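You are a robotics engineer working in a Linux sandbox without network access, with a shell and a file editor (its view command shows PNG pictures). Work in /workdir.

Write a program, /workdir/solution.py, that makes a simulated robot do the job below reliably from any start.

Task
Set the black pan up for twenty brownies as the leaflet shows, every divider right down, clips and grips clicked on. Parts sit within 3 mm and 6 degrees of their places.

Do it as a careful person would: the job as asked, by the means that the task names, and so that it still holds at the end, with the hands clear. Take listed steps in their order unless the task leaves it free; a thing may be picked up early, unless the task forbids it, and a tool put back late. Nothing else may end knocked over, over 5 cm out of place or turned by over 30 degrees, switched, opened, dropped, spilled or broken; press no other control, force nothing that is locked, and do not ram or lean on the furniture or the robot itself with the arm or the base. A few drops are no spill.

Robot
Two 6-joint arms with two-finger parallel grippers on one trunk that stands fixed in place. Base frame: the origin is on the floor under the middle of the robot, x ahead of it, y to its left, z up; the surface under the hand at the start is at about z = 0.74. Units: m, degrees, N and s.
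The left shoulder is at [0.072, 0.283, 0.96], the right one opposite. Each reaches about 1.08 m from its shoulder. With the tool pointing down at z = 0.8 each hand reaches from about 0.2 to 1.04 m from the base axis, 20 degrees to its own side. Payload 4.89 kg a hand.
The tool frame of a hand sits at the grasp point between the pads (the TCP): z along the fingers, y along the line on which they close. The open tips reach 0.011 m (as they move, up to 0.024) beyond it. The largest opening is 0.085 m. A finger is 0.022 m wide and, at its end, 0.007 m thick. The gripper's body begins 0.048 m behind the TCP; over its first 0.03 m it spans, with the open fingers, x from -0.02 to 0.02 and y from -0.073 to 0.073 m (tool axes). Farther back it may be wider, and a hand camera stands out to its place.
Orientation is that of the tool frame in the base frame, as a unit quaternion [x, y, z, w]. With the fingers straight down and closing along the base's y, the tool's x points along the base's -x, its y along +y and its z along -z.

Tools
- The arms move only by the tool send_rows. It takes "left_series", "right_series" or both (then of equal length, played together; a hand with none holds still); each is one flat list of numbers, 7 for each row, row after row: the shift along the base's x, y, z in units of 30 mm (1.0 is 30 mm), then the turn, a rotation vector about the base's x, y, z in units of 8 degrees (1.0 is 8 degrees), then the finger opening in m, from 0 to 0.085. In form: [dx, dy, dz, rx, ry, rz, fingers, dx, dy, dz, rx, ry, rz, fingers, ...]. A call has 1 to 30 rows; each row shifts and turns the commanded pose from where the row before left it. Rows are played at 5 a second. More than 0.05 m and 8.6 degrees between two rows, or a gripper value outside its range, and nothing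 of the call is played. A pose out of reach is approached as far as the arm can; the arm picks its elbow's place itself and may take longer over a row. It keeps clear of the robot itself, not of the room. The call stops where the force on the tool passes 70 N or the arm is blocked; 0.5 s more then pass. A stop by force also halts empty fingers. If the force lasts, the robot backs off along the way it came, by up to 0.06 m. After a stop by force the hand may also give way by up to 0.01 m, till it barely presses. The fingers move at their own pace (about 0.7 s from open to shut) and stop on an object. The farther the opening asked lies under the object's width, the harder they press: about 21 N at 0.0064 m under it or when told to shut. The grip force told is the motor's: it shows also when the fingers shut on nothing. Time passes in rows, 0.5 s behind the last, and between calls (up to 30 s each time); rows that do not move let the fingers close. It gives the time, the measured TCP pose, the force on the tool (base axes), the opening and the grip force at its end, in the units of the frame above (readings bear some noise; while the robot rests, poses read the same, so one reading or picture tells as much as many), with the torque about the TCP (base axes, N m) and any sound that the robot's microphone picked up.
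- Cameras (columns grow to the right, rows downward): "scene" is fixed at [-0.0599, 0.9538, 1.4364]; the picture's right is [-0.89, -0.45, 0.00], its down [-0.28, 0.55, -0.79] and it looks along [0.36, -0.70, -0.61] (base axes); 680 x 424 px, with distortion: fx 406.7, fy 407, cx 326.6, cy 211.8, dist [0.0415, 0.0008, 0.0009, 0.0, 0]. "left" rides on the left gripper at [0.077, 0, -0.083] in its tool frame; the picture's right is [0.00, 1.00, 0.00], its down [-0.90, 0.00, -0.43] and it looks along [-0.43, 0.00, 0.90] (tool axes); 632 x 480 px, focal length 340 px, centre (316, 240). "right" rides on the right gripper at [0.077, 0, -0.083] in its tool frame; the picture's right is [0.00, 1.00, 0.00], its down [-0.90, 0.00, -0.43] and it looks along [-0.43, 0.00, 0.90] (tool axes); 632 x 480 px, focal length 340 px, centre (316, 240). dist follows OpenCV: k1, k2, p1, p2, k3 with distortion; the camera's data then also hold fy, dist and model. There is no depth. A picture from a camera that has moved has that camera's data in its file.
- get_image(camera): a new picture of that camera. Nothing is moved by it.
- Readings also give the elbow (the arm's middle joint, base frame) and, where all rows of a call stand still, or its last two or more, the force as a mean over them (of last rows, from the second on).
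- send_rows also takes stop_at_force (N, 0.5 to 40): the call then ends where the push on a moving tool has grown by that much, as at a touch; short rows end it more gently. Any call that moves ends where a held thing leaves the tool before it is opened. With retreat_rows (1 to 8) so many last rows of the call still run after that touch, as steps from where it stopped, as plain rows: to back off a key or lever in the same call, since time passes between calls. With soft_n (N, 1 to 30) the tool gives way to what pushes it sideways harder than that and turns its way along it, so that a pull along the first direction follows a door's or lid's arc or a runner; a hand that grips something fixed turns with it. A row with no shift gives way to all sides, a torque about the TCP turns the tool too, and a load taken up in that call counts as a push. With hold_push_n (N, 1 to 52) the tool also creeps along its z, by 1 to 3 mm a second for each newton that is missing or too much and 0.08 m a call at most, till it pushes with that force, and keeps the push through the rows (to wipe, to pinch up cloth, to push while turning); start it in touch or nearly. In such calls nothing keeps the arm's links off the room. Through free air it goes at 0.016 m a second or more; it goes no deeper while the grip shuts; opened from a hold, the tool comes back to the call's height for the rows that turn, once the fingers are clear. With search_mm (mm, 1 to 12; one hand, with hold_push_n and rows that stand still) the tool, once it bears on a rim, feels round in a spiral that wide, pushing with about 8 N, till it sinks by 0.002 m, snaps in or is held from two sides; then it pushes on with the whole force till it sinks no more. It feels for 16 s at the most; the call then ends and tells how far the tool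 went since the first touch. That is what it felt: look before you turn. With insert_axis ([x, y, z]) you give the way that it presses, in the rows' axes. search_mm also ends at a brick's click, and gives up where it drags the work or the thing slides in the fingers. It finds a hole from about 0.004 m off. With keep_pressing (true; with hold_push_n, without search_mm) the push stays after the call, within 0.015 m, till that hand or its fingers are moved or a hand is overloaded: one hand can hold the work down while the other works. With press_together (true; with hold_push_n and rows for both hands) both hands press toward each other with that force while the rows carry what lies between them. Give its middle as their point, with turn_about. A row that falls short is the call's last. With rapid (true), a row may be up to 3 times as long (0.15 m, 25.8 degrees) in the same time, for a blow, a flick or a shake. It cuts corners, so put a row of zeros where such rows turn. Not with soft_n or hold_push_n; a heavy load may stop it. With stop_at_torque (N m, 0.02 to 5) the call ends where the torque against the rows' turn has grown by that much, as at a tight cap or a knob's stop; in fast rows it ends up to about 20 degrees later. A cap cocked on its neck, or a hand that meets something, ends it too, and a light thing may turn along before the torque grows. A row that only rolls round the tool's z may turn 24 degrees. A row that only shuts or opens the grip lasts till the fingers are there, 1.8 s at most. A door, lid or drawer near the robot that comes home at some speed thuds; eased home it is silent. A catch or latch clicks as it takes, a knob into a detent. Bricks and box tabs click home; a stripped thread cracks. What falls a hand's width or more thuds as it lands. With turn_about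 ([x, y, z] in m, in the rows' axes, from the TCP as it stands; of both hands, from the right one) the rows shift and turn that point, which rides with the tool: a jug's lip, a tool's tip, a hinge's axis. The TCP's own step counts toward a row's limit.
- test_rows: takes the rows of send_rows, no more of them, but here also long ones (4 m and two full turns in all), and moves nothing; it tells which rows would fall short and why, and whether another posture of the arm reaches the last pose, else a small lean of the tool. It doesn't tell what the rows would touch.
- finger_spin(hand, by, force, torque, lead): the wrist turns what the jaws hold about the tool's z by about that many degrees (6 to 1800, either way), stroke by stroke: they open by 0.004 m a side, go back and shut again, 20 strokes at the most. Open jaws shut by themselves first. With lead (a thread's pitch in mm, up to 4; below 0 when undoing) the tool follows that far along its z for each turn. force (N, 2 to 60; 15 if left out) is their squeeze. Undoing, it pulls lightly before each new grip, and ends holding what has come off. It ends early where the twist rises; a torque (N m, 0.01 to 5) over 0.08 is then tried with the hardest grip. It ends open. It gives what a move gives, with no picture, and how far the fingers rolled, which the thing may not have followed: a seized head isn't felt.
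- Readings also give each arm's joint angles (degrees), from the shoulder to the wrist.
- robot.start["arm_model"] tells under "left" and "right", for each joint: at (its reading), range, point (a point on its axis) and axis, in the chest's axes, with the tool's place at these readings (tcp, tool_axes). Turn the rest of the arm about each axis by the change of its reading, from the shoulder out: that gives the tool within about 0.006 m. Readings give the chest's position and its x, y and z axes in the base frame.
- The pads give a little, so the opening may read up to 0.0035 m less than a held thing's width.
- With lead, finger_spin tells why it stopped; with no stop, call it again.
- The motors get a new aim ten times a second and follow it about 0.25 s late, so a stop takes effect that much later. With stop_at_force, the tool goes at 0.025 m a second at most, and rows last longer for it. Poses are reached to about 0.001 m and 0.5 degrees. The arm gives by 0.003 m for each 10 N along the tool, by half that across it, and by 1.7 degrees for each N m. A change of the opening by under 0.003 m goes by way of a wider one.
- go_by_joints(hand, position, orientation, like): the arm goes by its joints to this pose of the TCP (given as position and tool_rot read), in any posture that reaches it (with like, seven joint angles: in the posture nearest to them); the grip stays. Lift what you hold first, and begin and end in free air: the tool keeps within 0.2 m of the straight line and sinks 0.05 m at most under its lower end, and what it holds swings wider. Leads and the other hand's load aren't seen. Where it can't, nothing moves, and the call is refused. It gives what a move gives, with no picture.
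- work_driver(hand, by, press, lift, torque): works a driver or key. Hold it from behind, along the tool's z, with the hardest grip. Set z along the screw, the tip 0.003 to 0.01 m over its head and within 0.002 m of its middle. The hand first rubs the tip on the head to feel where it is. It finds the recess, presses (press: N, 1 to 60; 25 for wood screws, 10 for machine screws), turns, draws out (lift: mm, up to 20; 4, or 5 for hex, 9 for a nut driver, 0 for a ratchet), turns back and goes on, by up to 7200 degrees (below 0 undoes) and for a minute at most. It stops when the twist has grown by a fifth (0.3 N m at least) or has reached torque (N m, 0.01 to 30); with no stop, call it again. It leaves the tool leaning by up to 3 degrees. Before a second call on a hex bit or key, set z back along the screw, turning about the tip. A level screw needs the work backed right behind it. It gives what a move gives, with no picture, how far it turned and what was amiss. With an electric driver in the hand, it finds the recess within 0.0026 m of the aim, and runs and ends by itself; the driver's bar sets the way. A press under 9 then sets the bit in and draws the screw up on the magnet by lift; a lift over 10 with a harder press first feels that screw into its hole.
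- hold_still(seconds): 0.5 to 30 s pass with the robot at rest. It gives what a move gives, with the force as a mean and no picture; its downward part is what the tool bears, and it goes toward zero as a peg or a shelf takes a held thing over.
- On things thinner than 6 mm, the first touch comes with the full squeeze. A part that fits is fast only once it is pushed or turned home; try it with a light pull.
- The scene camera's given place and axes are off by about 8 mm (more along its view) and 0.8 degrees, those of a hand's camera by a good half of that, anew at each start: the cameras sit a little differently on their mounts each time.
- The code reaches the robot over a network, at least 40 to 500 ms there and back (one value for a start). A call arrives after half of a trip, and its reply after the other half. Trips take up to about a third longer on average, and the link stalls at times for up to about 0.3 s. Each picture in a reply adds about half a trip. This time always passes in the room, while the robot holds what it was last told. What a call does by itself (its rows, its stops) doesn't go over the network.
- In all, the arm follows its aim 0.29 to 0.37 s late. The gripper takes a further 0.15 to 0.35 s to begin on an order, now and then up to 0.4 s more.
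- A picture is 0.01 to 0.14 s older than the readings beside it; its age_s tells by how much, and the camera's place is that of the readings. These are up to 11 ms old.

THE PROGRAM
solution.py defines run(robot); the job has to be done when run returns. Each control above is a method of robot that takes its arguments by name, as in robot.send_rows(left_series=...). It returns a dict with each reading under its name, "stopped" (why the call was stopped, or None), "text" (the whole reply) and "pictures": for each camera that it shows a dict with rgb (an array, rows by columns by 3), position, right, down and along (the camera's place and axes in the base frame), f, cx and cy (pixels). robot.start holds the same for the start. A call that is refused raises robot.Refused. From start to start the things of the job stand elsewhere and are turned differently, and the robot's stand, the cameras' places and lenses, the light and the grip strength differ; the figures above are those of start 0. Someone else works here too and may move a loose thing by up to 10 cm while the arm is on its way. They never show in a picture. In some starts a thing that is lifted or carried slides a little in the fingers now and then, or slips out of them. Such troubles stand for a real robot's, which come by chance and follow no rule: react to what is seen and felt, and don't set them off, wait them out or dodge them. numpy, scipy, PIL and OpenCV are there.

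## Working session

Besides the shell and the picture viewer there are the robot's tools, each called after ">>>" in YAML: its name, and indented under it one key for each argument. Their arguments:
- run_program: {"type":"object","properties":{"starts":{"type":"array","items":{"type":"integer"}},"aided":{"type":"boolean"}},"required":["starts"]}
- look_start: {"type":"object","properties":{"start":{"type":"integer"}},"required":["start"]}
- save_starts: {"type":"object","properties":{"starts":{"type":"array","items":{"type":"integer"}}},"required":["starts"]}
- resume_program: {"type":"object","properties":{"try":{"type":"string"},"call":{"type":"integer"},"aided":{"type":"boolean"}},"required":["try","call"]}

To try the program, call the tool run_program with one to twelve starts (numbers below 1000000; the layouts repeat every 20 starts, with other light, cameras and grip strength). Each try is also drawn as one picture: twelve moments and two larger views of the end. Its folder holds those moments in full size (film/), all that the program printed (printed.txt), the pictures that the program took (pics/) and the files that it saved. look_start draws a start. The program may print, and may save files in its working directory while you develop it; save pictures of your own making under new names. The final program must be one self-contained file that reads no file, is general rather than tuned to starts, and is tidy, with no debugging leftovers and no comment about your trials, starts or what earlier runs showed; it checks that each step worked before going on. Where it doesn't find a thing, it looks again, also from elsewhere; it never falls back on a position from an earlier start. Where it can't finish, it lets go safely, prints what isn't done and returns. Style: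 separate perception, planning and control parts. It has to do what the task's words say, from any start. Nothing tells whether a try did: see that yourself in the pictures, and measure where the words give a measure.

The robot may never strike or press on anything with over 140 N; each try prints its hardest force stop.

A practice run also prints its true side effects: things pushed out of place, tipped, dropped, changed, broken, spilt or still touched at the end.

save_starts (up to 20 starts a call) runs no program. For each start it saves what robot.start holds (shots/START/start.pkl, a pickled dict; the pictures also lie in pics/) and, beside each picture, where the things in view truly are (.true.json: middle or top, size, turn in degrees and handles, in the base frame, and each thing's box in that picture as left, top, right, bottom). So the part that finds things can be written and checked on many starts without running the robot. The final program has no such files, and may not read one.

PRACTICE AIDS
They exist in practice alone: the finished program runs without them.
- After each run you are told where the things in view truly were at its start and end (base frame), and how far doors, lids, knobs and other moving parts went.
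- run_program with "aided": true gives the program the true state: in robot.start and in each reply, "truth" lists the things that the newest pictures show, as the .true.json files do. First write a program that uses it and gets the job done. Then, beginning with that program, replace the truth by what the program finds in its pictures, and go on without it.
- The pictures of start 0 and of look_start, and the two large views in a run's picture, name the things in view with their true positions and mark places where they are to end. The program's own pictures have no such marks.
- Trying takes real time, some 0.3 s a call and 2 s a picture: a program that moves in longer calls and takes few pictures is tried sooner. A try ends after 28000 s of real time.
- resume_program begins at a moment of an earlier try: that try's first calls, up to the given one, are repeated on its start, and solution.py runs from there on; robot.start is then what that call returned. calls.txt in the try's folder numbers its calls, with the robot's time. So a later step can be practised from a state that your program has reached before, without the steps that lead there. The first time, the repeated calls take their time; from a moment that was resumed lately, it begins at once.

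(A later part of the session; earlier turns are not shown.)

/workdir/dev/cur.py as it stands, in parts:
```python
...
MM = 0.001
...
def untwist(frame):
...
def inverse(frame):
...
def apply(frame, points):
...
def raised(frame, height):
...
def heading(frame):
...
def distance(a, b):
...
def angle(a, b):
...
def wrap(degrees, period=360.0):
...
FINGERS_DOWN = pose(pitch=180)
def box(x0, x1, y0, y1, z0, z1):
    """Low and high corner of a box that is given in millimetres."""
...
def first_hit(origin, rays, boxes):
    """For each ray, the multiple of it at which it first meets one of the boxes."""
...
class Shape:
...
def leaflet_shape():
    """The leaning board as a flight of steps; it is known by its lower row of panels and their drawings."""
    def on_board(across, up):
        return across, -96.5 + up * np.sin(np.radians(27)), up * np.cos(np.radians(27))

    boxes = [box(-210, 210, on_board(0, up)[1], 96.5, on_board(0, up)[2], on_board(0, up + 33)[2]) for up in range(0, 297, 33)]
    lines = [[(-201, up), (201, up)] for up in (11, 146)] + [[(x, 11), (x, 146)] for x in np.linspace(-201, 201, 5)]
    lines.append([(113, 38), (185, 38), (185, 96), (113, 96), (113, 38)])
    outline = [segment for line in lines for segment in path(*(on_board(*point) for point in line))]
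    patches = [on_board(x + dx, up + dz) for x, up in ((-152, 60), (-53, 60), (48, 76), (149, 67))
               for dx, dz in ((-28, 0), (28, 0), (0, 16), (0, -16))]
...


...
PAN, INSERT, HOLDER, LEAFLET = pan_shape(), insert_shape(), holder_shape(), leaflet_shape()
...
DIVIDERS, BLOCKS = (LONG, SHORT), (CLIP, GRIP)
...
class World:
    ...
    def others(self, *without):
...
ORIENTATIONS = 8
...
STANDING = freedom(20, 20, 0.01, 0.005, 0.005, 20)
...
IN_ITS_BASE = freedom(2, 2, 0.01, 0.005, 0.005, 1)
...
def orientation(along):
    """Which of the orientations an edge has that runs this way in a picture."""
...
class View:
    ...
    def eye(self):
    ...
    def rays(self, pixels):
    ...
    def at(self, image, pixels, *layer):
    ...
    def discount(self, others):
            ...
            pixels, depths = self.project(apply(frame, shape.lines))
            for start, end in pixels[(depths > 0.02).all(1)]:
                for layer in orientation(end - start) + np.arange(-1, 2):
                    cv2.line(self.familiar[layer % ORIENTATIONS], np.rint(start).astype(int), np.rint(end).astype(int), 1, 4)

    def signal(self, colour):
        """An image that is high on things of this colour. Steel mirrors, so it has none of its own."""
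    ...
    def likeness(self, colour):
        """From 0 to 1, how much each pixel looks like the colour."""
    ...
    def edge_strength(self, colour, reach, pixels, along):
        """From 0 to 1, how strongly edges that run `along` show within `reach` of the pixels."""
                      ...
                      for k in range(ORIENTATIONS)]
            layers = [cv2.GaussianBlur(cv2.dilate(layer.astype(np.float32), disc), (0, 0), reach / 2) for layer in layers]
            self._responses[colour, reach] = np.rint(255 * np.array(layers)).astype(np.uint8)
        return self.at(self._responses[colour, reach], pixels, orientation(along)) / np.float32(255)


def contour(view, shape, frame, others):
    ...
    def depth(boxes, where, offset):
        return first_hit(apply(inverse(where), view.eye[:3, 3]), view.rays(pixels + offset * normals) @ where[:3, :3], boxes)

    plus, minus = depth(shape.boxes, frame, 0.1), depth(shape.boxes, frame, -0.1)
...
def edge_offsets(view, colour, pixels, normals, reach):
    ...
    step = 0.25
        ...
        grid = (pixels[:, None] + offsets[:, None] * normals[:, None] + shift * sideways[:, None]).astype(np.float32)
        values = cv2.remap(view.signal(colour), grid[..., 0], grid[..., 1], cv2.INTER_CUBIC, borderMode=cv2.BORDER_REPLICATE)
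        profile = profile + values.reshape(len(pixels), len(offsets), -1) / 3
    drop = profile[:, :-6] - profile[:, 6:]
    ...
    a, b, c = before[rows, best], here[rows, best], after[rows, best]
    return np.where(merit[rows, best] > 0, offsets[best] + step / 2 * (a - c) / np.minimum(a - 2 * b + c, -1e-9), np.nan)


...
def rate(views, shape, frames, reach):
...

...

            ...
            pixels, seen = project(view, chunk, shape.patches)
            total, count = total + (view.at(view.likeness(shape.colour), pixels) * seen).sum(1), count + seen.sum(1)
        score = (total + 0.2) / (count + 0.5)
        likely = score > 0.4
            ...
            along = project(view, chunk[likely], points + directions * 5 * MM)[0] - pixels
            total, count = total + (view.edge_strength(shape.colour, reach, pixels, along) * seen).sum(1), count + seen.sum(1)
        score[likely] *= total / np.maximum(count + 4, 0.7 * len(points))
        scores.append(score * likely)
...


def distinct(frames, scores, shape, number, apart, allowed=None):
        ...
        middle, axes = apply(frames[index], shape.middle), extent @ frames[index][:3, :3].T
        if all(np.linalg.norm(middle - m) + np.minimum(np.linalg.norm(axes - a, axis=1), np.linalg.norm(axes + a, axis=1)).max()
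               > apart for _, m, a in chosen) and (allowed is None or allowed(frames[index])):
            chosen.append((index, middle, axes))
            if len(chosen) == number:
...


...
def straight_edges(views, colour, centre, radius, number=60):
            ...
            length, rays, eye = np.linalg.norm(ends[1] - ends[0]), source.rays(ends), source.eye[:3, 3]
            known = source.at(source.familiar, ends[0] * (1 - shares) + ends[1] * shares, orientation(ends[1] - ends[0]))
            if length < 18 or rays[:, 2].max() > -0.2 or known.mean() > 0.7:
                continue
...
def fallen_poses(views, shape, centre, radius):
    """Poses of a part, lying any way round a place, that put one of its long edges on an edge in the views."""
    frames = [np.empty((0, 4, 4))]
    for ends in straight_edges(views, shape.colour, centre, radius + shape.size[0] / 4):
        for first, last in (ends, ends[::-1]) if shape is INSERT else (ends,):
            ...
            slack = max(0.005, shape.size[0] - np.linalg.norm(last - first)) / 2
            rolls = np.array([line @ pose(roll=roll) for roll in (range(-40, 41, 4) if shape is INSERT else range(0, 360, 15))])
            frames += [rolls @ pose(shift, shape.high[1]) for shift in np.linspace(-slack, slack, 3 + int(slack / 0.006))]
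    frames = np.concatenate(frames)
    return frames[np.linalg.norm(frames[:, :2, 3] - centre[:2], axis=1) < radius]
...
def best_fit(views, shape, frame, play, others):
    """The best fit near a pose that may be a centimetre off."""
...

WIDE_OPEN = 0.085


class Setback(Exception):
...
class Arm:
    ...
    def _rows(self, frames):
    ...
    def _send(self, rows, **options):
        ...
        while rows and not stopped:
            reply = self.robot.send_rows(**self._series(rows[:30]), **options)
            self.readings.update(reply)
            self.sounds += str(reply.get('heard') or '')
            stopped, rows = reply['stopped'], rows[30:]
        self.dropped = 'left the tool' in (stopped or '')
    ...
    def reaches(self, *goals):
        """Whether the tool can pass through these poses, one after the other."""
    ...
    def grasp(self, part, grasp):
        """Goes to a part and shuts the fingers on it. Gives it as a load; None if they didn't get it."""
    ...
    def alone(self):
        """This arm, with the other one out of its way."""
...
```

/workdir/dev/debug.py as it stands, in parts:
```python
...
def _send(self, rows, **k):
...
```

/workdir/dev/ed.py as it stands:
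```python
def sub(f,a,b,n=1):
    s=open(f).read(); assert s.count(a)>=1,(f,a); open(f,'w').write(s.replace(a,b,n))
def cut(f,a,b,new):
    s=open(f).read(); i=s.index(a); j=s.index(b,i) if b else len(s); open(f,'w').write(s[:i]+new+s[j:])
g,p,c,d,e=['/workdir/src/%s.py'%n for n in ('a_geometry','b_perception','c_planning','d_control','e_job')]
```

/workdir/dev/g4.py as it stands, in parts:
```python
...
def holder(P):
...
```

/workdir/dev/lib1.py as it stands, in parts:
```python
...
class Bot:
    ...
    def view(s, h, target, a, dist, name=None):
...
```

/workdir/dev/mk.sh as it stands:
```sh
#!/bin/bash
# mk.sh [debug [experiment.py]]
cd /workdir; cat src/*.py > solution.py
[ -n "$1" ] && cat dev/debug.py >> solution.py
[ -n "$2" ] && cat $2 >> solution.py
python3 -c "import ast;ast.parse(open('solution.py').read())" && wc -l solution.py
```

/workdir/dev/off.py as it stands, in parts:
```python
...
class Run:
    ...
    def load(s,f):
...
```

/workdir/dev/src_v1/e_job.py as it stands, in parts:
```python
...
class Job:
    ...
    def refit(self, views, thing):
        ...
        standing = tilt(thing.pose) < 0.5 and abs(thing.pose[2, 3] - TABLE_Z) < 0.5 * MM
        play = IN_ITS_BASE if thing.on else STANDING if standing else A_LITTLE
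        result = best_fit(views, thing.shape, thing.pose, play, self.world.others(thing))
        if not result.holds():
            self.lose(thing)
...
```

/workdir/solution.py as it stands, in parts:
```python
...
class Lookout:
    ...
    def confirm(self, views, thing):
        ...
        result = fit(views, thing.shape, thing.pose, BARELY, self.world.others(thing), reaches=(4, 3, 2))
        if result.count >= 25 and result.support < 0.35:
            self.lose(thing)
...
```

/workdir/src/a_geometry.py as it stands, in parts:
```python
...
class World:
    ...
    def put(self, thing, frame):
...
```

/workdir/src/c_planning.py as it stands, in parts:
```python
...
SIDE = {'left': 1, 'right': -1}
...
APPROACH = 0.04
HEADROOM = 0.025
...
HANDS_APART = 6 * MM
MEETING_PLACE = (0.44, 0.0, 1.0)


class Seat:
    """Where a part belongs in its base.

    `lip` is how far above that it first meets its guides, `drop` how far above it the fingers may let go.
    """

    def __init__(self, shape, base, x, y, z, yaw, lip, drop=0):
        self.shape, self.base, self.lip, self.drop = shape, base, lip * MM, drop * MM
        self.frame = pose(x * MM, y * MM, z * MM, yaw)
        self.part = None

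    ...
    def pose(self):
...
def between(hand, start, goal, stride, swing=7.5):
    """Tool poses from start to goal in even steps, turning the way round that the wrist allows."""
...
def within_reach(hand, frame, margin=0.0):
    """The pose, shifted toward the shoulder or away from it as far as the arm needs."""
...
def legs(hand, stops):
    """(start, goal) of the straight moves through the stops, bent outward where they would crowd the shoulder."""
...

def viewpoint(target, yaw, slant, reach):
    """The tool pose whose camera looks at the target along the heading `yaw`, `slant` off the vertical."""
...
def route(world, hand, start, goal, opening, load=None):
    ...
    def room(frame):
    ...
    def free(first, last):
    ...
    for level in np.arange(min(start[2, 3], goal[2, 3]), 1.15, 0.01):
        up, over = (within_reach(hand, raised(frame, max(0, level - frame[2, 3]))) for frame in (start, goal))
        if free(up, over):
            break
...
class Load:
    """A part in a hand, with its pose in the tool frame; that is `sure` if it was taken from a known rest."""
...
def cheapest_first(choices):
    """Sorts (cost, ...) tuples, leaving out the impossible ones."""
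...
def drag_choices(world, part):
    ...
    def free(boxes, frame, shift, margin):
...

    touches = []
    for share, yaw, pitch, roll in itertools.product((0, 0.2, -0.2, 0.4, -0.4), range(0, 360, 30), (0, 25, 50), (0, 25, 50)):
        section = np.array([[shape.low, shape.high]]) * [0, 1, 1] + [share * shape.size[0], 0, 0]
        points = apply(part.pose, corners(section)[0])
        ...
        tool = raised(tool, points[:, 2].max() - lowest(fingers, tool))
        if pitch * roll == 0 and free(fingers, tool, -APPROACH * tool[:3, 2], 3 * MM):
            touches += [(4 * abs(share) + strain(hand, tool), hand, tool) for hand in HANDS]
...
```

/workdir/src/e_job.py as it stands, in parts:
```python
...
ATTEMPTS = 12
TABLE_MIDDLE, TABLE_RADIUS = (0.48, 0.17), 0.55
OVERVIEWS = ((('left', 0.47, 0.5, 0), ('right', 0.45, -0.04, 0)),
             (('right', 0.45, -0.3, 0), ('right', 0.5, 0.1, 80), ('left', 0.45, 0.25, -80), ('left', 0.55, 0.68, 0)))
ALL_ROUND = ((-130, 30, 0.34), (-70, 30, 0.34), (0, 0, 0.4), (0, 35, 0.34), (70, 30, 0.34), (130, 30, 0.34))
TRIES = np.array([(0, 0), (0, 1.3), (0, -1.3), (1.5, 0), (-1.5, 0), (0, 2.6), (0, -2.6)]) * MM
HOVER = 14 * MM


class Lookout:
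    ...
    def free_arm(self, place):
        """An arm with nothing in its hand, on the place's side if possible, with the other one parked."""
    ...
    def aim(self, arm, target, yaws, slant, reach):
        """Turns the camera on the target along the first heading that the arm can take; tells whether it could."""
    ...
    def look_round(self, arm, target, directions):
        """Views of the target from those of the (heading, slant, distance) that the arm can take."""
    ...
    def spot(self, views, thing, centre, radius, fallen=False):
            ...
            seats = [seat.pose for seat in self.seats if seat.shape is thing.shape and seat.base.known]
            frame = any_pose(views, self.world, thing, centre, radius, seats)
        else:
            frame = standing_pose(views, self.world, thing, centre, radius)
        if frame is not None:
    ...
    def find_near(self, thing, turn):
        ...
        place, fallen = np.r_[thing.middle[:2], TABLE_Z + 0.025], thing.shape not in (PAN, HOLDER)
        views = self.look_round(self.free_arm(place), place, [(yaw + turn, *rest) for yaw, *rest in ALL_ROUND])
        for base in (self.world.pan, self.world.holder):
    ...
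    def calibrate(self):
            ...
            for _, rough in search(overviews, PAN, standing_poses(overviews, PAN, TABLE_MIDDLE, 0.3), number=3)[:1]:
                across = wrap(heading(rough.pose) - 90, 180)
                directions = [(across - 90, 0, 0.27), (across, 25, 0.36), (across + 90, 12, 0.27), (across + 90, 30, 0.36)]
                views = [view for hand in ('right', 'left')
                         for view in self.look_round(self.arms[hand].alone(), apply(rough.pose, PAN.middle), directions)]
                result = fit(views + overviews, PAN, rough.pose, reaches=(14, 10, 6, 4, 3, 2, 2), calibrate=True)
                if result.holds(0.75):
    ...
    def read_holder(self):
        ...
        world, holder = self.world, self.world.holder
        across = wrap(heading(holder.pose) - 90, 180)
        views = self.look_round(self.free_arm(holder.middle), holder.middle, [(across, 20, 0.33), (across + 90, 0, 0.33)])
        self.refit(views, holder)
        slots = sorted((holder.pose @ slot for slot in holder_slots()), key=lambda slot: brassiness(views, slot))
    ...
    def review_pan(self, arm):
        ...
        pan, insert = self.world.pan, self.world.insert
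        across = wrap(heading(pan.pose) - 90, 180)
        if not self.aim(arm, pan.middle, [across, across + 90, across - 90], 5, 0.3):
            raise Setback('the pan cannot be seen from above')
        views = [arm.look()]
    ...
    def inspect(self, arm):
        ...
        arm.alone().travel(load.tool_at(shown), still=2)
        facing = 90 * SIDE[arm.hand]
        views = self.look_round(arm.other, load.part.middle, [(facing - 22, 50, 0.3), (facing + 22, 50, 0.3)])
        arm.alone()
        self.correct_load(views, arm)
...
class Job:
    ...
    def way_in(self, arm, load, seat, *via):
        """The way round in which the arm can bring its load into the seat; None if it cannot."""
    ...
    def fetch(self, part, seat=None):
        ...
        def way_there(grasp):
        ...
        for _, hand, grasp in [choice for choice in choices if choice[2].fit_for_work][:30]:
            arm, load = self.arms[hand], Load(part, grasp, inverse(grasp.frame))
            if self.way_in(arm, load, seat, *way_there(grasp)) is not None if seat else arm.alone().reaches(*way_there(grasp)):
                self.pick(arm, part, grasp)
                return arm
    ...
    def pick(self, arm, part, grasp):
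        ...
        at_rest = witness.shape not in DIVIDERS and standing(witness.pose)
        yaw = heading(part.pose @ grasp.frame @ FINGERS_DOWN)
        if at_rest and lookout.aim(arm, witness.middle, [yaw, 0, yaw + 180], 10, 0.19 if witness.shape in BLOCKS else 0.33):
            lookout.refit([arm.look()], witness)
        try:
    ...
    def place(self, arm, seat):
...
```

```bash
cd /workdir && grep -H "  confirm" runs/0[23]*/log.txt | awk '{for(i=1;i<=NF;i++) if($i ~ /^[0-9.]+\/[0-9]+$/){split($i,a,"/"); if(a[1]<0.7 && a[2]>=15) print $0; break}}' | cut -c1-170 | head -40; echo; grep -H "  lose" runs/0[23]*/log.txt | cut -c1-170 | head -60
```

```text
runs/021_start9/log.txt:1767.0   confirm pan 0.66/38 err [ 0.7 -0.1  2.3] yaw 0.4 tilt 0.0/0
runs/024_start3/log.txt: 634.7   confirm pan 0.60/40 err [-0.2  0.4  2.3] yaw -0.3 tilt 0.0/0
runs/027_start2/log.txt: 400.2   confirm long divider 0.52/179 err [-0.1  1.  -0. ] yaw -0.2 tilt 0.0/0
runs/030_start31/log.txt: 294.1   confirm long divider 0.38/179 err [-0.7 -1.  -0. ] yaw -0.5 tilt 0.0/0
runs/034_start29/log.txt: 387.1   confirm short divider 0.63/129 err [-0.7 -1.7 -0. ] yaw -0.3 tilt 0.0/0
runs/034_start35/log.txt: 634.1   confirm pan 0.66/41 err [-0.1  0.8  2.3] yaw -0.2 tilt 0.0/0
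runs/034_start39/log.txt: 200.1   confirm long divider 0.61/179 err [ 0.6 -0.8 -0. ] yaw 0.3 tilt 0.0/0
runs/034_start39/log.txt: 517.0   confirm pan 0.49/35 err [ 0.6 -0.5  2.3] yaw -0.4 tilt 0.0/0
runs/034_start39/log.txt: 627.6   confirm long divider 0.59/160 err [-0.2 -1.8 -0. ] yaw 0.4 tilt 0.0/0
runs/034_start41/log.txt: 224.4   confirm long divider 0.69/179 err [-0.5 -0.9 -0. ] yaw -0.2 tilt 0.0/0
runs/034_start41/log.txt: 991.1   confirm pan 0.66/62 err [ 0.4 -0.2  2.3] yaw -0.3 tilt 0.0/0

runs/021_start2/log.txt: 955.5   lose rim clip 0.98/133 err [ 0.2 -0.4 -0. ] yaw 0.0 tilt 0.0/0
runs/021_start2/log.txt: 993.2   lose rim clip 0.97/116 err [ 0.2 -0.6  0. ] yaw 0.0 tilt 0.0/0
runs/021_start2/log.txt:1033.8   lose rim clip 0.98/116 err [ 0.2 -0.5 -0. ] yaw -0.1 tilt 0.0/0
runs/021_start2/log.txt:1071.9   lose rim clip 1.00/131 err [ 0.3 -0.4  0. ] yaw -0.1 tilt 0.0/0
runs/021_start2/log.txt:1112.2   lose rim clip 1.00/122 err [ 0.3 -0.6  0. ] yaw 0.1 tilt 0.0/0
runs/021_start2/log.txt:1158.0   lose rim clip 1.00/128 err [ 0.6 -1.3 -2.3] yaw 0.2 tilt 98.4/0
runs/021_start3/log.txt: 260.5   lose insert 0.66/252 0.63/245 err [  3.7 -14.  -24. ] yaw -0.3 tilt 0.0/16
runs/021_start3/log.txt:1317.0   lose rim clip 0.00/79 0.00/79 err [-54.4 -51.3   0. ] yaw 21.6 tilt 0.0/0
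runs/021_start3/log.txt:1589.5   lose handle grip 1.00/170 err [ 0.5 -0.1 -2.1] yaw -0.6 tilt 96.6/0
runs/021_start7/log.txt: 626.9   lose short divider 1.00/144 err [ 0.4 -0.3 -0.7] yaw 0.4 tilt 89.4/90
runs/021_start7/log.txt: 684.4   lose short divider 1.00/144 err [ 0.4 -0.1 -0.5] yaw 0.3 tilt 89.9/90
runs/021_start7/log.txt: 734.1   lose short divider 1.00/140 err [ 0.4  0.  -0.5] yaw 0.3 tilt 90.3/90
runs/021_start7/log.txt: 796.4   lose short divider 1.00/145 err [ 0.4 -0.1 -0.7] yaw 0.3 tilt 90.1/90
runs/021_start7/log.txt: 843.7   lose short divider 0.96/171 err [ 0.4 -0.1 -0.6] yaw 0.3 tilt 90.3/90
runs/021_start7/log.txt: 904.2   lose short divider 1.00/196 err [ 0.4 -0.1 -0.4] yaw 0.3 tilt 90.4/90
runs/021_start9/log.txt:1599.4   lose rim clip 1.00/79 err [12.  50.1  0. ] yaw -5.4 tilt 0.0/0
runs/021_start9/log.txt:1678.2   lose rim clip 0.96/214 err [-0.7  0.5 -1.3] yaw -0.0 tilt 90.7/0
runs/021_start9/log.txt:1989.4   lose handle grip 0.98/209 err [ 0.6 -0.1 -1.1] yaw -0.6 tilt 175.0/0
runs/021_start9/log.txt:2061.0   lose handle grip 0.95/206 err [ 0.8 -0.1 -0.7] yaw -0.5 tilt 178.6/0
runs/021_start9/log.txt:2121.5   lose handle grip 0.95/209 err [ 0.8  0.1 -1.4] yaw -0.2 tilt 179.8/0
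runs/021_start9/log.txt:2446.4   lose handle grip 0.98/208 err [ 0.7 -0.4 -0.4] yaw -0.5 tilt 176.9/0
runs/022_start3/log.txt: 576.8   lose rim clip 0.92/48 err [ 2.9  0.8 19.5] yaw -1.6 tilt 0.4/0
runs/022_start3/log.txt: 587.4   lose rim clip 0.92/48 err [ 2.9  0.8 19.5] yaw -1.6 tilt 0.4/0
runs/022_start3/log.txt: 655.5   lose handle grip 0.93/75 err [ 106.3 -917.9  286.2] yaw 3.1 tilt 0.3/0
runs/024_start6/log.txt: 341.9   lose handle grip 1.00/107 err [ 24.1 -66.5   0. ] yaw -6.1 tilt 0.0/0
runs/027_start1/log.txt: 211.3   lose insert 0.97/275 err [-75.2  16.2  -0. ] yaw 0.1 tilt 0.0/0
runs/027_start2/log.txt: 865.7   lose rim clip 1.00/188 err [ -7.3 -61.   -0. ] yaw 0.3 tilt 0.0/0
runs/030_start31/log.txt: 123.5   lose insert 0.98/272 err [-61.8   6.    0. ] yaw -0.1 tilt 0.0/0
runs/034_start28/log.txt: 688.1   lose handle grip 1.00/107 err [ 34.2 -36.2   0. ] yaw 0.3 tilt 0.0/0
runs/034_start41/log.txt: 675.7   lose pan 0.32/41 err [0.3 0.  2.3] yaw -0.3 tilt 0.0/0
```

View /workdir/runs/034_start41/059.png

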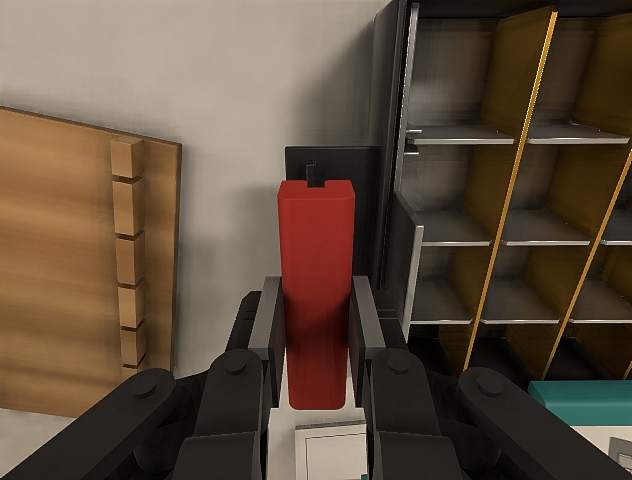

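```bash
cd /workdir && cp -r src dev/src_034 && python3 - <<'E'
exec(open('/workdir/dev/ed.py').read())
sub(e,"if result.count >= 25 and result.support < 0.35:","if result.count >= 25 and result.support < 0.25:")
E
dev/mk.sh; awk 'length>120{print FILENAME": "FNR": "length}' src/*.py | wc -l; awk 'length>120{print FILENAME": "FNR": "length}' src/*.py
python3 - <<'E'
import ast,re,collections
s=open('/workdir/solution.py').read()
t=ast.parse(s)
names=set()
for n in ast.walk(t):
    if isinstance(n,(ast.FunctionDef,ast.ClassDef)): names.add(n.name)
    if isinstance(n,ast.Name) and isinstance(n.ctx,ast.Store): names.add(n.id)
    if isinstance(n,ast.Attribute) and isinstance(n.ctx,ast.Store): names.add(n.attr)
    if isinstance(n,ast.arg): names.add(n.arg)
loads=collections.Counter()
for n in ast.walk(t):
    if isinstance(n,ast.Name) and isinstance(n.ctx,ast.Load): loads[n.id]+=1
    if isinstance(n,ast.Attribute) and isinstance(n.ctx,ast.Load): loads[n.attr]+=1
print([n for n in names if not loads[n]])
# unused locals
for f in ast.walk(t):
    if isinstance(f,ast.FunctionDef):
        st={n.id for n in ast.walk(f) if isinstance(n,ast.Name) and isinstance(n.ctx,ast.Store)}|{a.arg for a in f.args.args}
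        ld={n.id for n in ast.walk(f) if isinstance(n,ast.Name) and isinstance(n.ctx,ast.Load)}
        u=st-ld-{'_','self'}
        if u: print(f.name,u)
E
```

```text
1720 solution.py
27
src/a_geometry.py: 184: 127
src/b_perception.py: 98: 125
src/b_perception.py: 143: 122
src/b_perception.py: 162: 125
src/b_perception.py: 182: 125
src/b_perception.py: 192: 121
src/b_perception.py: 269: 126
src/b_perception.py: 281: 128
src/b_perception.py: 342: 121
src/b_perception.py: 366: 128
src/b_perception.py: 367: 122
src/c_planning.py: 132: 122
src/c_planning.py: 151: 121
src/c_planning.py: 228: 125
src/c_planning.py: 240: 132
src/d_control.py: 39: 123
src/d_control.py: 71: 125
src/d_control.py: 108: 121
src/e_job.py: 24: 122
src/e_job.py: 48: 122
src/e_job.py: 109: 123
src/e_job.py: 111: 121
src/e_job.py: 138: 122
src/e_job.py: 219: 127
src/e_job.py: 251: 124
src/e_job.py: 355: 133
src/e_job.py: 383: 124
['__init__', '_']
```

```bash
cd /workdir && python3 - <<'E'
exec(open('/workdir/dev/ed.py').read())
sub(g,"""    boxes = [box(-210, 210, on_board(0, up)[1], 96.5, on_board(0, up)[2], on_board(0, up + 33)[2]) for up in range(0, 297, 33)]
""","""    steps = [on_board(0, up) for up in range(0, 298, 33)]
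    boxes = [box(-210, 210, low[1], 96.5, low[2], high[2]) for low, high in zip(steps, steps[1:])]
""")
sub(p,"""            for start, end in pixels[(depths > 0.02).all(1)]:
                for layer in orientation(end - start) + np.arange(-1, 2):
                    cv2.line(self.familiar[layer % ORIENTATIONS], np.rint(start).astype(int), np.rint(end).astype(int), 1, 4)
""","""            for ends in pixels[(depths > 0.02).all(1)]:
                for layer in orientation(ends[1] - ends[0]) + np.arange(-1, 2):
                    cv2.line(self.familiar[layer % ORIENTATIONS], *np.rint(ends).astype(int), 1, 4)
""")
sub(p,"""            layers = [cv2.GaussianBlur(cv2.dilate(layer.astype(np.float32), disc), (0, 0), reach / 2) for layer in layers]
""","""            layers = [cv2.GaussianBlur(cv2.dilate(np.float32(layer), disc), (0, 0), reach / 2) for layer in layers]
""")
sub(p,"""        return first_hit(apply(inverse(where), view.eye[:3, 3]), view.rays(pixels + offset * normals) @ where[:3, :3], boxes)
""","""        rays = view.rays(pixels + offset * normals) @ where[:3, :3]
        return first_hit(apply(inverse(where), view.eye[:3, 3]), rays, boxes)
""")
sub(p,"""        values = cv2.remap(view.signal(colour), grid[..., 0], grid[..., 1], cv2.INTER_CUBIC, borderMode=cv2.BORDER_REPLICATE)
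""","""        values = cv2.remap(view.signal(colour), grid, None, cv2.INTER_CUBIC, borderMode=cv2.BORDER_REPLICATE)
""")
sub(p,"""    return np.where(merit[rows, best] > 0, offsets[best] + step / 2 * (a - c) / np.minimum(a - 2 * b + c, -1e-9), np.nan)
""","""    summit = offsets[best] + step / 2 * (a - c) / np.minimum(a - 2 * b + c, -1e-9)
    return np.where(merit[rows, best] > 0, summit, np.nan)
""")
sub(p,"""            total, count = total + (view.at(view.likeness(shape.colour), pixels) * seen).sum(1), count + seen.sum(1)
""","""            likeness = view.at(view.likeness(shape.colour), pixels)
            total, count = total + (likeness * seen).sum(1), count + seen.sum(1)
""")
sub(p,"""            total, count = total + (view.edge_strength(shape.colour, reach, pixels, along) * seen).sum(1), count + seen.sum(1)
""","""            strength = view.edge_strength(shape.colour, reach, pixels, along)
            total, count = total + (strength * seen).sum(1), count + seen.sum(1)
""")
sub(p,"""        if all(np.linalg.norm(middle - m) + np.minimum(np.linalg.norm(axes - a, axis=1), np.linalg.norm(axes + a, axis=1)).max()
               > apart for _, m, a in chosen) and (allowed is None or allowed(frames[index])):
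""","""        differences = (np.linalg.norm(middle - m) + np.linalg.norm([axes - a, axes + a], axis=2).min(0).max()
                       for _, m, a in chosen)
        if all(difference > apart for difference in differences) and (allowed is None or allowed(frames[index])):
""")
sub(p,"""            known = source.at(source.familiar, ends[0] * (1 - shares) + ends[1] * shares, orientation(ends[1] - ends[0]))
""","""            known = source.at(source.familiar, ends[0] + (ends[1] - ends[0]) * shares, orientation(ends[1] - ends[0]))
""")
sub(p,"""    frames = [np.empty((0, 4, 4))]
""","""    frames, rolls = [np.empty((0, 4, 4))], range(-40, 41, 4) if shape is INSERT else range(0, 360, 15)
""")
sub(p,"""            rolls = np.array([line @ pose(roll=roll) for roll in (range(-40, 41, 4) if shape is INSERT else range(0, 360, 15))])
            frames += [rolls @ pose(shift, shape.high[1]) for shift in np.linspace(-slack, slack, 3 + int(slack / 0.006))]
""","""            rolled = np.array([line @ pose(roll=roll) for roll in rolls])
            shifts = np.linspace(-slack, slack, 3 + int(slack / 0.006))
            frames += [rolled @ pose(shift, shape.high[1]) for shift in shifts]
""")
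sub(c,"""        up, over = (within_reach(hand, raised(frame, max(0, level - frame[2, 3]))) for frame in (start, goal))
""","""        up, over = (within_reach(hand, raised(frame, max(0, level - frame[2, 3]))) for frame in (start, goal))
""")
E
for x in c_planning.py:132 c_planning.py:151 c_planning.py:228 c_planning.py:240 d_control.py:39 d_control.py:71 d_control.py:108 e_job.py:24 e_job.py:48 e_job.py:109 e_job.py:111 e_job.py:138 e_job.py:219 e_job.py:251 e_job.py:355 e_job.py:383; do f=${x%:*}; n=${x#*:}; sed -n ${n}p src/$f; done;  awk 'length>120{print FILENAME": "FNR": "length}' src/[ab]*.py
```

```text
        return all(room(frame) > HEADROOM for leg in legs(hand, [first, last]) for frame in between(hand, *leg, 0.02, 10))
        self.frame, self.width, self.opening, self.roll, self.cost, self.grope = frame, width, opening, roll, cost, grope
    for share, yaw, pitch, roll in itertools.product((0, 0.2, -0.2, 0.4, -0.4), range(0, 360, 30), (0, 25, 50), (0, 25, 50)):
            yield from ((hand, tool, shift) for _, hand, tool in cheapest_first(touches)[:12] if free(fingers, tool, shift, 3 * MM))
        return [[*(after[:3, 3] - before[:3, 3]) / 0.03, *np.degrees(untwist(after @ inverse(before))[3:]) / 8, self.asked]
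        rows = [row for leg in legs(self.hand, [self.pose, *goals]) for row in self._rows(between(self.hand, *leg, 0.4, 70))]
        return self._send(self._rows(between(self.hand, self.pose, goal, stride, 1.5)), stop_at_force=force, soft_n=give)
        return min(self.arms.values(), key=lambda arm: (arm.load is not None, SIDE[arm.hand] * (0.05 - place[1]))).alone()
        result = best_fit(views, thing.shape, thing.pose, IN_ITS_BASE if thing.on else STANDING, self.world.others(thing))
                directions = [(across - 90, 0, 0.27), (across, 25, 0.36), (across + 90, 12, 0.27), (across + 90, 30, 0.36)]
                         for view in self.look_round(self.arms[hand].alone(), apply(rough.pose, PAN.middle), directions)]
        views = self.look_round(self.free_arm(holder.middle), holder.middle, [(across, 20, 0.33), (across + 90, 0, 0.33)])
            if self.way_in(arm, load, seat, *way_there(grasp)) is not None if seat else arm.alone().reaches(*way_there(grasp)):
        if at_rest and lookout.aim(arm, witness.middle, [yaw, 0, yaw + 180], 10, 0.19 if witness.shape in BLOCKS else 0.33):
        if distance(arm.pose, tool) > 2 * APPROACH or angle(arm.pose, tool) > 5 or np.linalg.norm((arm.pose - tool)[:2, 3]) > 4 * MM:
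        """Lifts a part well clear of the pan; one that hangs askew is not carried but lowered till it rests, and let go."""
```

```bash
cd /workdir && python3 - <<'E'
exec(open('/workdir/dev/ed.py').read())
sub(c,"""        return all(room(frame) > HEADROOM for leg in legs(hand, [first, last]) for frame in between(hand, *leg, 0.02, 10))
""","""        frames = (frame for leg in legs(hand, [first, last]) for frame in between(hand, *leg, 0.02, 10))
        return all(room(frame) > HEADROOM for frame in frames)
""")
sub(c,"""        self.frame, self.width, self.opening, self.roll, self.cost, self.grope = frame, width, opening, roll, cost, grope
""","""        self.frame, self.width, self.opening = frame, width, opening
        self.roll, self.cost, self.grope = roll, cost, grope
""")
sub(c,"""    touches = []
    for share, yaw, pitch, roll in itertools.product((0, 0.2, -0.2, 0.4, -0.4), range(0, 360, 30), (0, 25, 50), (0, 25, 50)):
""","""    touches, leans = [], ((0, 0), (0, 25), (0, 50), (25, 0), (50, 0))
    for share, yaw, (pitch, roll) in itertools.product((0, 0.2, -0.2, 0.4, -0.4), range(0, 360, 30), leans):
""")
sub(c,"if pitch * roll == 0 and free(fingers","if free(fingers")
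sub(c,"""            yield from ((hand, tool, shift) for _, hand, tool in cheapest_first(touches)[:12] if free(fingers, tool, shift, 3 * MM))
""","""            for _, hand, tool in cheapest_first(touches)[:12]:
                if free(fingers, tool, shift, 3 * MM):
                    yield hand, tool, shift
""")
sub(d,"""        return [[*(after[:3, 3] - before[:3, 3]) / 0.03, *np.degrees(untwist(after @ inverse(before))[3:]) / 8, self.asked]
                for before, after in zip(frames, frames[1:])]
""","""        steps = [(b[:3, 3] - a[:3, 3], np.degrees(untwist(b @ inverse(a))[3:])) for a, b in zip(frames, frames[1:])]
        return [[*shift / ROW_SHIFT, *turn / ROW_TURN, self.asked] for shift, turn in steps]
""")
sub(d,"WIDE_OPEN = 0.085\n","WIDE_OPEN = 0.085\nROW_SHIFT, ROW_TURN, MOST_ROWS = 0.03, 8, 30\n")
sub(d,"rows[:30]","rows[:MOST_ROWS]"); sub(d,"rows[30:]","rows[MOST_ROWS:]")
sub(d,"""        rows = [row for leg in legs(self.hand, [self.pose, *goals]) for row in self._rows(between(self.hand, *leg, 0.4, 70))]
""","""        rows = [row for leg in legs(self.hand, [self.pose, *goals])
                for row in self._rows(between(self.hand, *leg, 0.4, 70))]
""")
sub(d,"""        return self._send(self._rows(between(self.hand, self.pose, goal, stride, 1.5)), stop_at_force=force, soft_n=give)
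""","""        frames = between(self.hand, self.pose, goal, stride, 1.5)
        return self._send(self._rows(frames), stop_at_force=force, soft_n=give)
""")
sub(e,"""        return min(self.arms.values(), key=lambda arm: (arm.load is not None, SIDE[arm.hand] * (0.05 - place[1]))).alone()
""","""        arm = min(self.arms.values(), key=lambda arm: (arm.load is not None, SIDE[arm.hand] * (0.05 - place[1])))
        return arm.alone()
""")
sub(e,"""        result = best_fit(views, thing.shape, thing.pose, IN_ITS_BASE if thing.on else STANDING, self.world.others(thing))
""","""        play = IN_ITS_BASE if thing.on else STANDING
        result = best_fit(views, thing.shape, thing.pose, play, self.world.others(thing))
""")
sub(e,"""                across = wrap(heading(rough.pose) - 90, 180)
                directions = [(across - 90, 0, 0.27), (across, 25, 0.36), (across + 90, 12, 0.27), (across + 90, 30, 0.36)]
                views = [view for hand in ('right', 'left')
                         for view in self.look_round(self.arms[hand].alone(), apply(rough.pose, PAN.middle), directions)]
""","""                middle = apply(rough.pose, PAN.middle)
                directions = turned(CALIBRATION_VIEWS, across(rough.pose))
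                views = [view for hand in ('right', 'left')
                         for view in self.look_round(self.arms[hand].alone(), middle, directions)]
""")
sub(e,"""        across = wrap(heading(holder.pose) - 90, 180)
        views = self.look_round(self.free_arm(holder.middle), holder.middle, [(across, 20, 0.33), (across + 90, 0, 0.33)])
""","""        views = self.look_round(self.free_arm(holder.middle), holder.middle, turned(HOLDER_VIEWS, across(holder.pose)))
""")
sub(e,"""        across = wrap(heading(pan.pose) - 90, 180)
        if not self.aim(arm, pan.middle, [across, across + 90, across - 90], 5, 0.3):
""","""        if not self.aim(arm, pan.middle, [across(pan.pose) + turn for turn in (0, 90, -90)], 5, 0.3):
""")
sub(e,"[(yaw + turn, *rest) for yaw, *rest in ALL_ROUND]","turned(ALL_ROUND, turn)")
sub(e,"""        facing = 90 * SIDE[arm.hand]
        views = self.look_round(arm.other, load.part.middle, [(facing - 22, 50, 0.3), (facing + 22, 50, 0.3)])
""","""        views = self.look_round(arm.other, load.part.middle, turned(INSPECTION_VIEWS, 90 * SIDE[arm.hand]))
""")
sub(e,"""TABLE_MIDDLE, TABLE_RADIUS = (0.48, 0.17), 0.55
OVERVIEWS = ((('left', 0.47, 0.5, 0), ('right', 0.45, -0.04, 0)),
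             (('right', 0.45, -0.3, 0), ('right', 0.5, 0.1, 80), ('left', 0.45, 0.25, -80), ('left', 0.55, 0.68, 0)))
ALL_ROUND = ((-130, 30, 0.34), (-70, 30, 0.34), (0, 0, 0.4), (0, 35, 0.34), (70, 30, 0.34), (130, 30, 0.34))
TRIES = np.array([(0, 0), (0, 1.3), (0, -1.3), (1.5, 0), (-1.5, 0), (0, 2.6), (0, -2.6)]) * MM
HOVER = 14 * MM
""","""TRIES = np.array([(0, 0), (0, 1.3), (0, -1.3), (1.5, 0), (-1.5, 0), (0, 2.6), (0, -2.6)]) * MM
HOVER = 14 * MM
""")
sub(c,"""def viewpoint(target, yaw, slant, reach):""","""def across(frame):
    \"\"\"The heading, away from the robot, that runs across a thing's length.\"\"\"
    return wrap(heading(frame) - 90, 180)


def turned(directions, turn):
    return [(yaw + turn, slant, reach) for yaw, slant, reach in directions]


def viewpoint(target, yaw, slant, reach):""")
sub(c,"""MEETING_PLACE = (0.44, 0.0, 1.0)
""","""MEETING_PLACE = (0.44, 0.0, 1.0)

# The hand, the spot on the table and the heading of the first look over the table, and of a wider one.
TABLE_MIDDLE, TABLE_RADIUS = (0.48, 0.17), 0.55
OVERVIEWS = ((('left', 0.47, 0.5, 0), ('right', 0.45, -0.04, 0)),
             (('right', 0.45, -0.3, 0), ('right', 0.5, 0.1, 80), ('left', 0.45, 0.25, -80), ('left', 0.55, 0.68, 0)))

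# The headings, slants and distances from which a camera looks at a thing.
ALL_ROUND = ((-130, 30, 0.34), (-70, 30, 0.34), (0, 0, 0.4), (0, 35, 0.34), (70, 30, 0.34), (130, 30, 0.34))
CALIBRATION_VIEWS = ((-90, 0, 0.27), (0, 25, 0.36), (90, 12, 0.27), (90, 30, 0.36))
HOLDER_VIEWS = ((0, 20, 0.33), (90, 0, 0.33))
INSPECTION_VIEWS = ((-22, 50, 0.3), (22, 50, 0.3))
""")
sub(e,"""            arm, load = self.arms[hand], Load(part, grasp, inverse(grasp.frame))
            if self.way_in(arm, load, seat, *way_there(grasp)) is not None if seat else arm.alone().reaches(*way_there(grasp)):
""","""            arm, load, way = self.arms[hand], Load(part, grasp, inverse(grasp.frame)), way_there(grasp)
            if arm.alone().reaches(*way) if seat is None else self.way_in(arm, load, seat, *way) is not None:
""")
sub(e,"""        yaw = heading(part.pose @ grasp.frame @ FINGERS_DOWN)
        if at_rest and lookout.aim(arm, witness.middle, [yaw, 0, yaw + 180], 10, 0.19 if witness.shape in BLOCKS else 0.33):
""","""        yaw, reach = heading(part.pose @ grasp.frame @ FINGERS_DOWN), 0.19 if witness.shape in BLOCKS else 0.33
        if at_rest and lookout.aim(arm, witness.middle, [yaw, 0, yaw + 180], 10, reach):
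""")
sub(e,"""        if distance(arm.pose, tool) > 2 * APPROACH or angle(arm.pose, tool) > 5 or np.linalg.norm((arm.pose - tool)[:2, 3]) > 4 * MM:
""","""        aside = np.linalg.norm((arm.pose - tool)[:2, 3])
        if aside > 4 * MM or distance(arm.pose, tool) > 2 * APPROACH or angle(arm.pose, tool) > 5:
""")
sub(e,'''"""Lifts a part well clear of the pan; one that hangs askew is not carried but lowered till it rests, and let go."""''','''"""Lifts a part well clear of the pan; one that hangs askew is lowered till it rests, and let go."""''')
E
dev/mk.sh; awk 'length>120{print FILENAME": "FNR": "length}' src/*.py; grep -n "across" src/*.py; ls dev
```

```text
1750 solution.py
src/a_geometry.py:181:    def on_board(across, up):
src/a_geometry.py:182:        return across, -96.5 + up * np.sin(np.radians(27)), up * np.cos(np.radians(27))
src/c_planning.py:126:def across(frame):
src/c_planning.py:127:    """The heading, away from the robot, that runs across a thing's length."""
src/c_planning.py:144:    """Waypoints to the goal: straight if that is free, else up, across at the lowest free height, and down."""
src/e_job.py:107:                directions = turned(CALIBRATION_VIEWS, across(rough.pose))
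src/e_job.py:135:        views = self.look_round(self.free_arm(holder.middle), holder.middle, turned(HOLDER_VIEWS, across(holder.pose)))
src/e_job.py:146:        if not self.aim(arm, pan.middle, [across(pan.pose) + turn for turn in (0, 90, -90)], 5, 0.3):
P.pkl
P1.pkl
P2.pkl
P3.pkl
an.py
cal.pkl
crop.py
cur.py
debug.py
e1.py
e10.py
e2.py
e3.py
e4.py
e5.py
e6.py
e7.py
e8.py
e9.py
ed.py
g1.py
g2.py
g3.py
g4.py
geo.py
keep.py
lay.py
lib0.py
lib1.py
lv.py
m0.png
m12.png
m18.png
m6.png
mk.sh
mont.py
mont2.py
off.py
s.sh
slides.py
src_034
src_v1
t1.py
t10.py
t11.py
t12.py
t2.py
t3.py
t4.py
t5.py
t6.py
t7.py
t8.py
t9.py
v.png
v1.png
v2.png
x_drag.py
x_drop.py
x_flat.py
x_flip.py
x_ho.py
x_inner.py
x_ins.py
x_sing.py
```

```bash
cd /workdir && sed -i 's/def on_board(across, up):/def on_board(aside, up):/; s/return across, -96.5/return aside, -96.5/' src/a_geometry.py && dev/mk.sh && cat dev/lv.py && cat > dev/cmp.py <<'E'
import pickle, cv2, numpy as np, glob
def load(d):
    ns={}; exec(''.join(open(f).read() for f in sorted(glob.glob(d+'/*.py'))), ns); return ns
out=[]
for d in ('dev/src_034','src'):
    m=load(d); R=[]
    def lv(run,n):
        k=pickle.load(open(f'runs/{run}/{n:03d}.pkl','rb')); p=dict(k['pic']); p['rgb']=cv2.imread(f'runs/{run}/{n:03d}.png')[...,::-1]
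        c=m['Camera'](); c.mount=k['mount']; c.white=k['white']
        return m['View'](c,p,k['tcp'],k['opening'],k['other']),k
    vs=[lv('034_start41',n)[0] for n in (1,2)]
    w=m['World']()
    for t in (w.pan,w.holder,w.insert,w.things[10]):
        R.append(m['standing_pose'](vs,w,t,(0.48,0.17),0.55))
    w.put(w.pan,R[0])
    R.append(m['any_pose'](vs,w,w.insert,R[2][:3,3],0.12))
    R.append(m['LEAFLET'].boxes)
    out.append(R)
for a,b in zip(*out): print(None if a is None else np.abs(a-b).max(), b is None)
E
python3 dev/cmp.py
```

```text
1750 solution.py
# load views saved by the harness
import pickle,glob,time,sys,os
for f in ('a_geometry','b_perception','c_planning'): exec(open('/workdir/src/%s.py'%f).read())
np.set_printoptions(precision=2,suppress=True,linewidth=200)
SH={s.name:s for s in globals().values() if isinstance(s,Shape)}
def lv(d,n,cams=None):
    d=d if d.startswith('/') else '/workdir/runs/'+d
    p=pickle.load(open('%s/%03d.pkl'%(d,n),'rb')); rgb=cv2.imread('%s/%03d.png'%(d,n))[...,::-1]
    cam=(cams or {}).get(p['hand'])
    if cam is None:
        cam=Camera(); cam.mount,cam.white=p['mount'],p['white']
        if cams is not None: cams[p['hand']]=cam
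    v=View(cam,dict(p['pic'],rgb=rgb),p['tcp'],p['opening'],p['other']); v.raw=rgb; v.truth=p['truth']; v.hand=p['hand']; v.name='%s/%d'%(d.split('/')[-1],n)
    w=World()
    for t,(name,fr,lost,on) in zip(w.things,p['world']): t.pose,t.lost,t.on=fr,lost,(None if on is None else w.things[on])
    v.world=w; return v
def draw(v,items,z=1,gam=0.8,others=()):
    im=cv2.resize((255*(v.raw[...,::-1]/255.)**gam).astype(np.uint8),None,fx=z,fy=z,interpolation=cv2.INTER_CUBIC)
    for shape,T in items:
        _,px,n=contour(v,shape,T,others)
        for q in px: cv2.circle(im,tuple(((q+0.5)*z*16-8).astype(int)),10,(255,0,255),-1,cv2.LINE_AA,4)
    im=im[::-1,::-1].copy(); cv2.putText(im,v.name,(200,14),0,0.5,(255,0,0),1); return im
def sheet(ims,cols,name='/workdir/dev/v.png'):
    H=max(i.shape[0] for i in ims); W=max(i.shape[1] for i in ims)
    ims=[cv2.copyMakeBorder(i,0,H-i.shape[0]+2,0,W-i.shape[1]+2,0) for i in ims]
    while len(ims)%cols: ims.append(ims[0]*0)
    cv2.imwrite(name,np.vstack([np.hstack(ims[i:i+cols]) for i in range(0,len(ims),cols)]))
def true(v,name): return [t for t in v.truth if name in t['name']]
0.0 False
0.0 False
0.0 False
0.0 False
0.0 False
0.0 False
```

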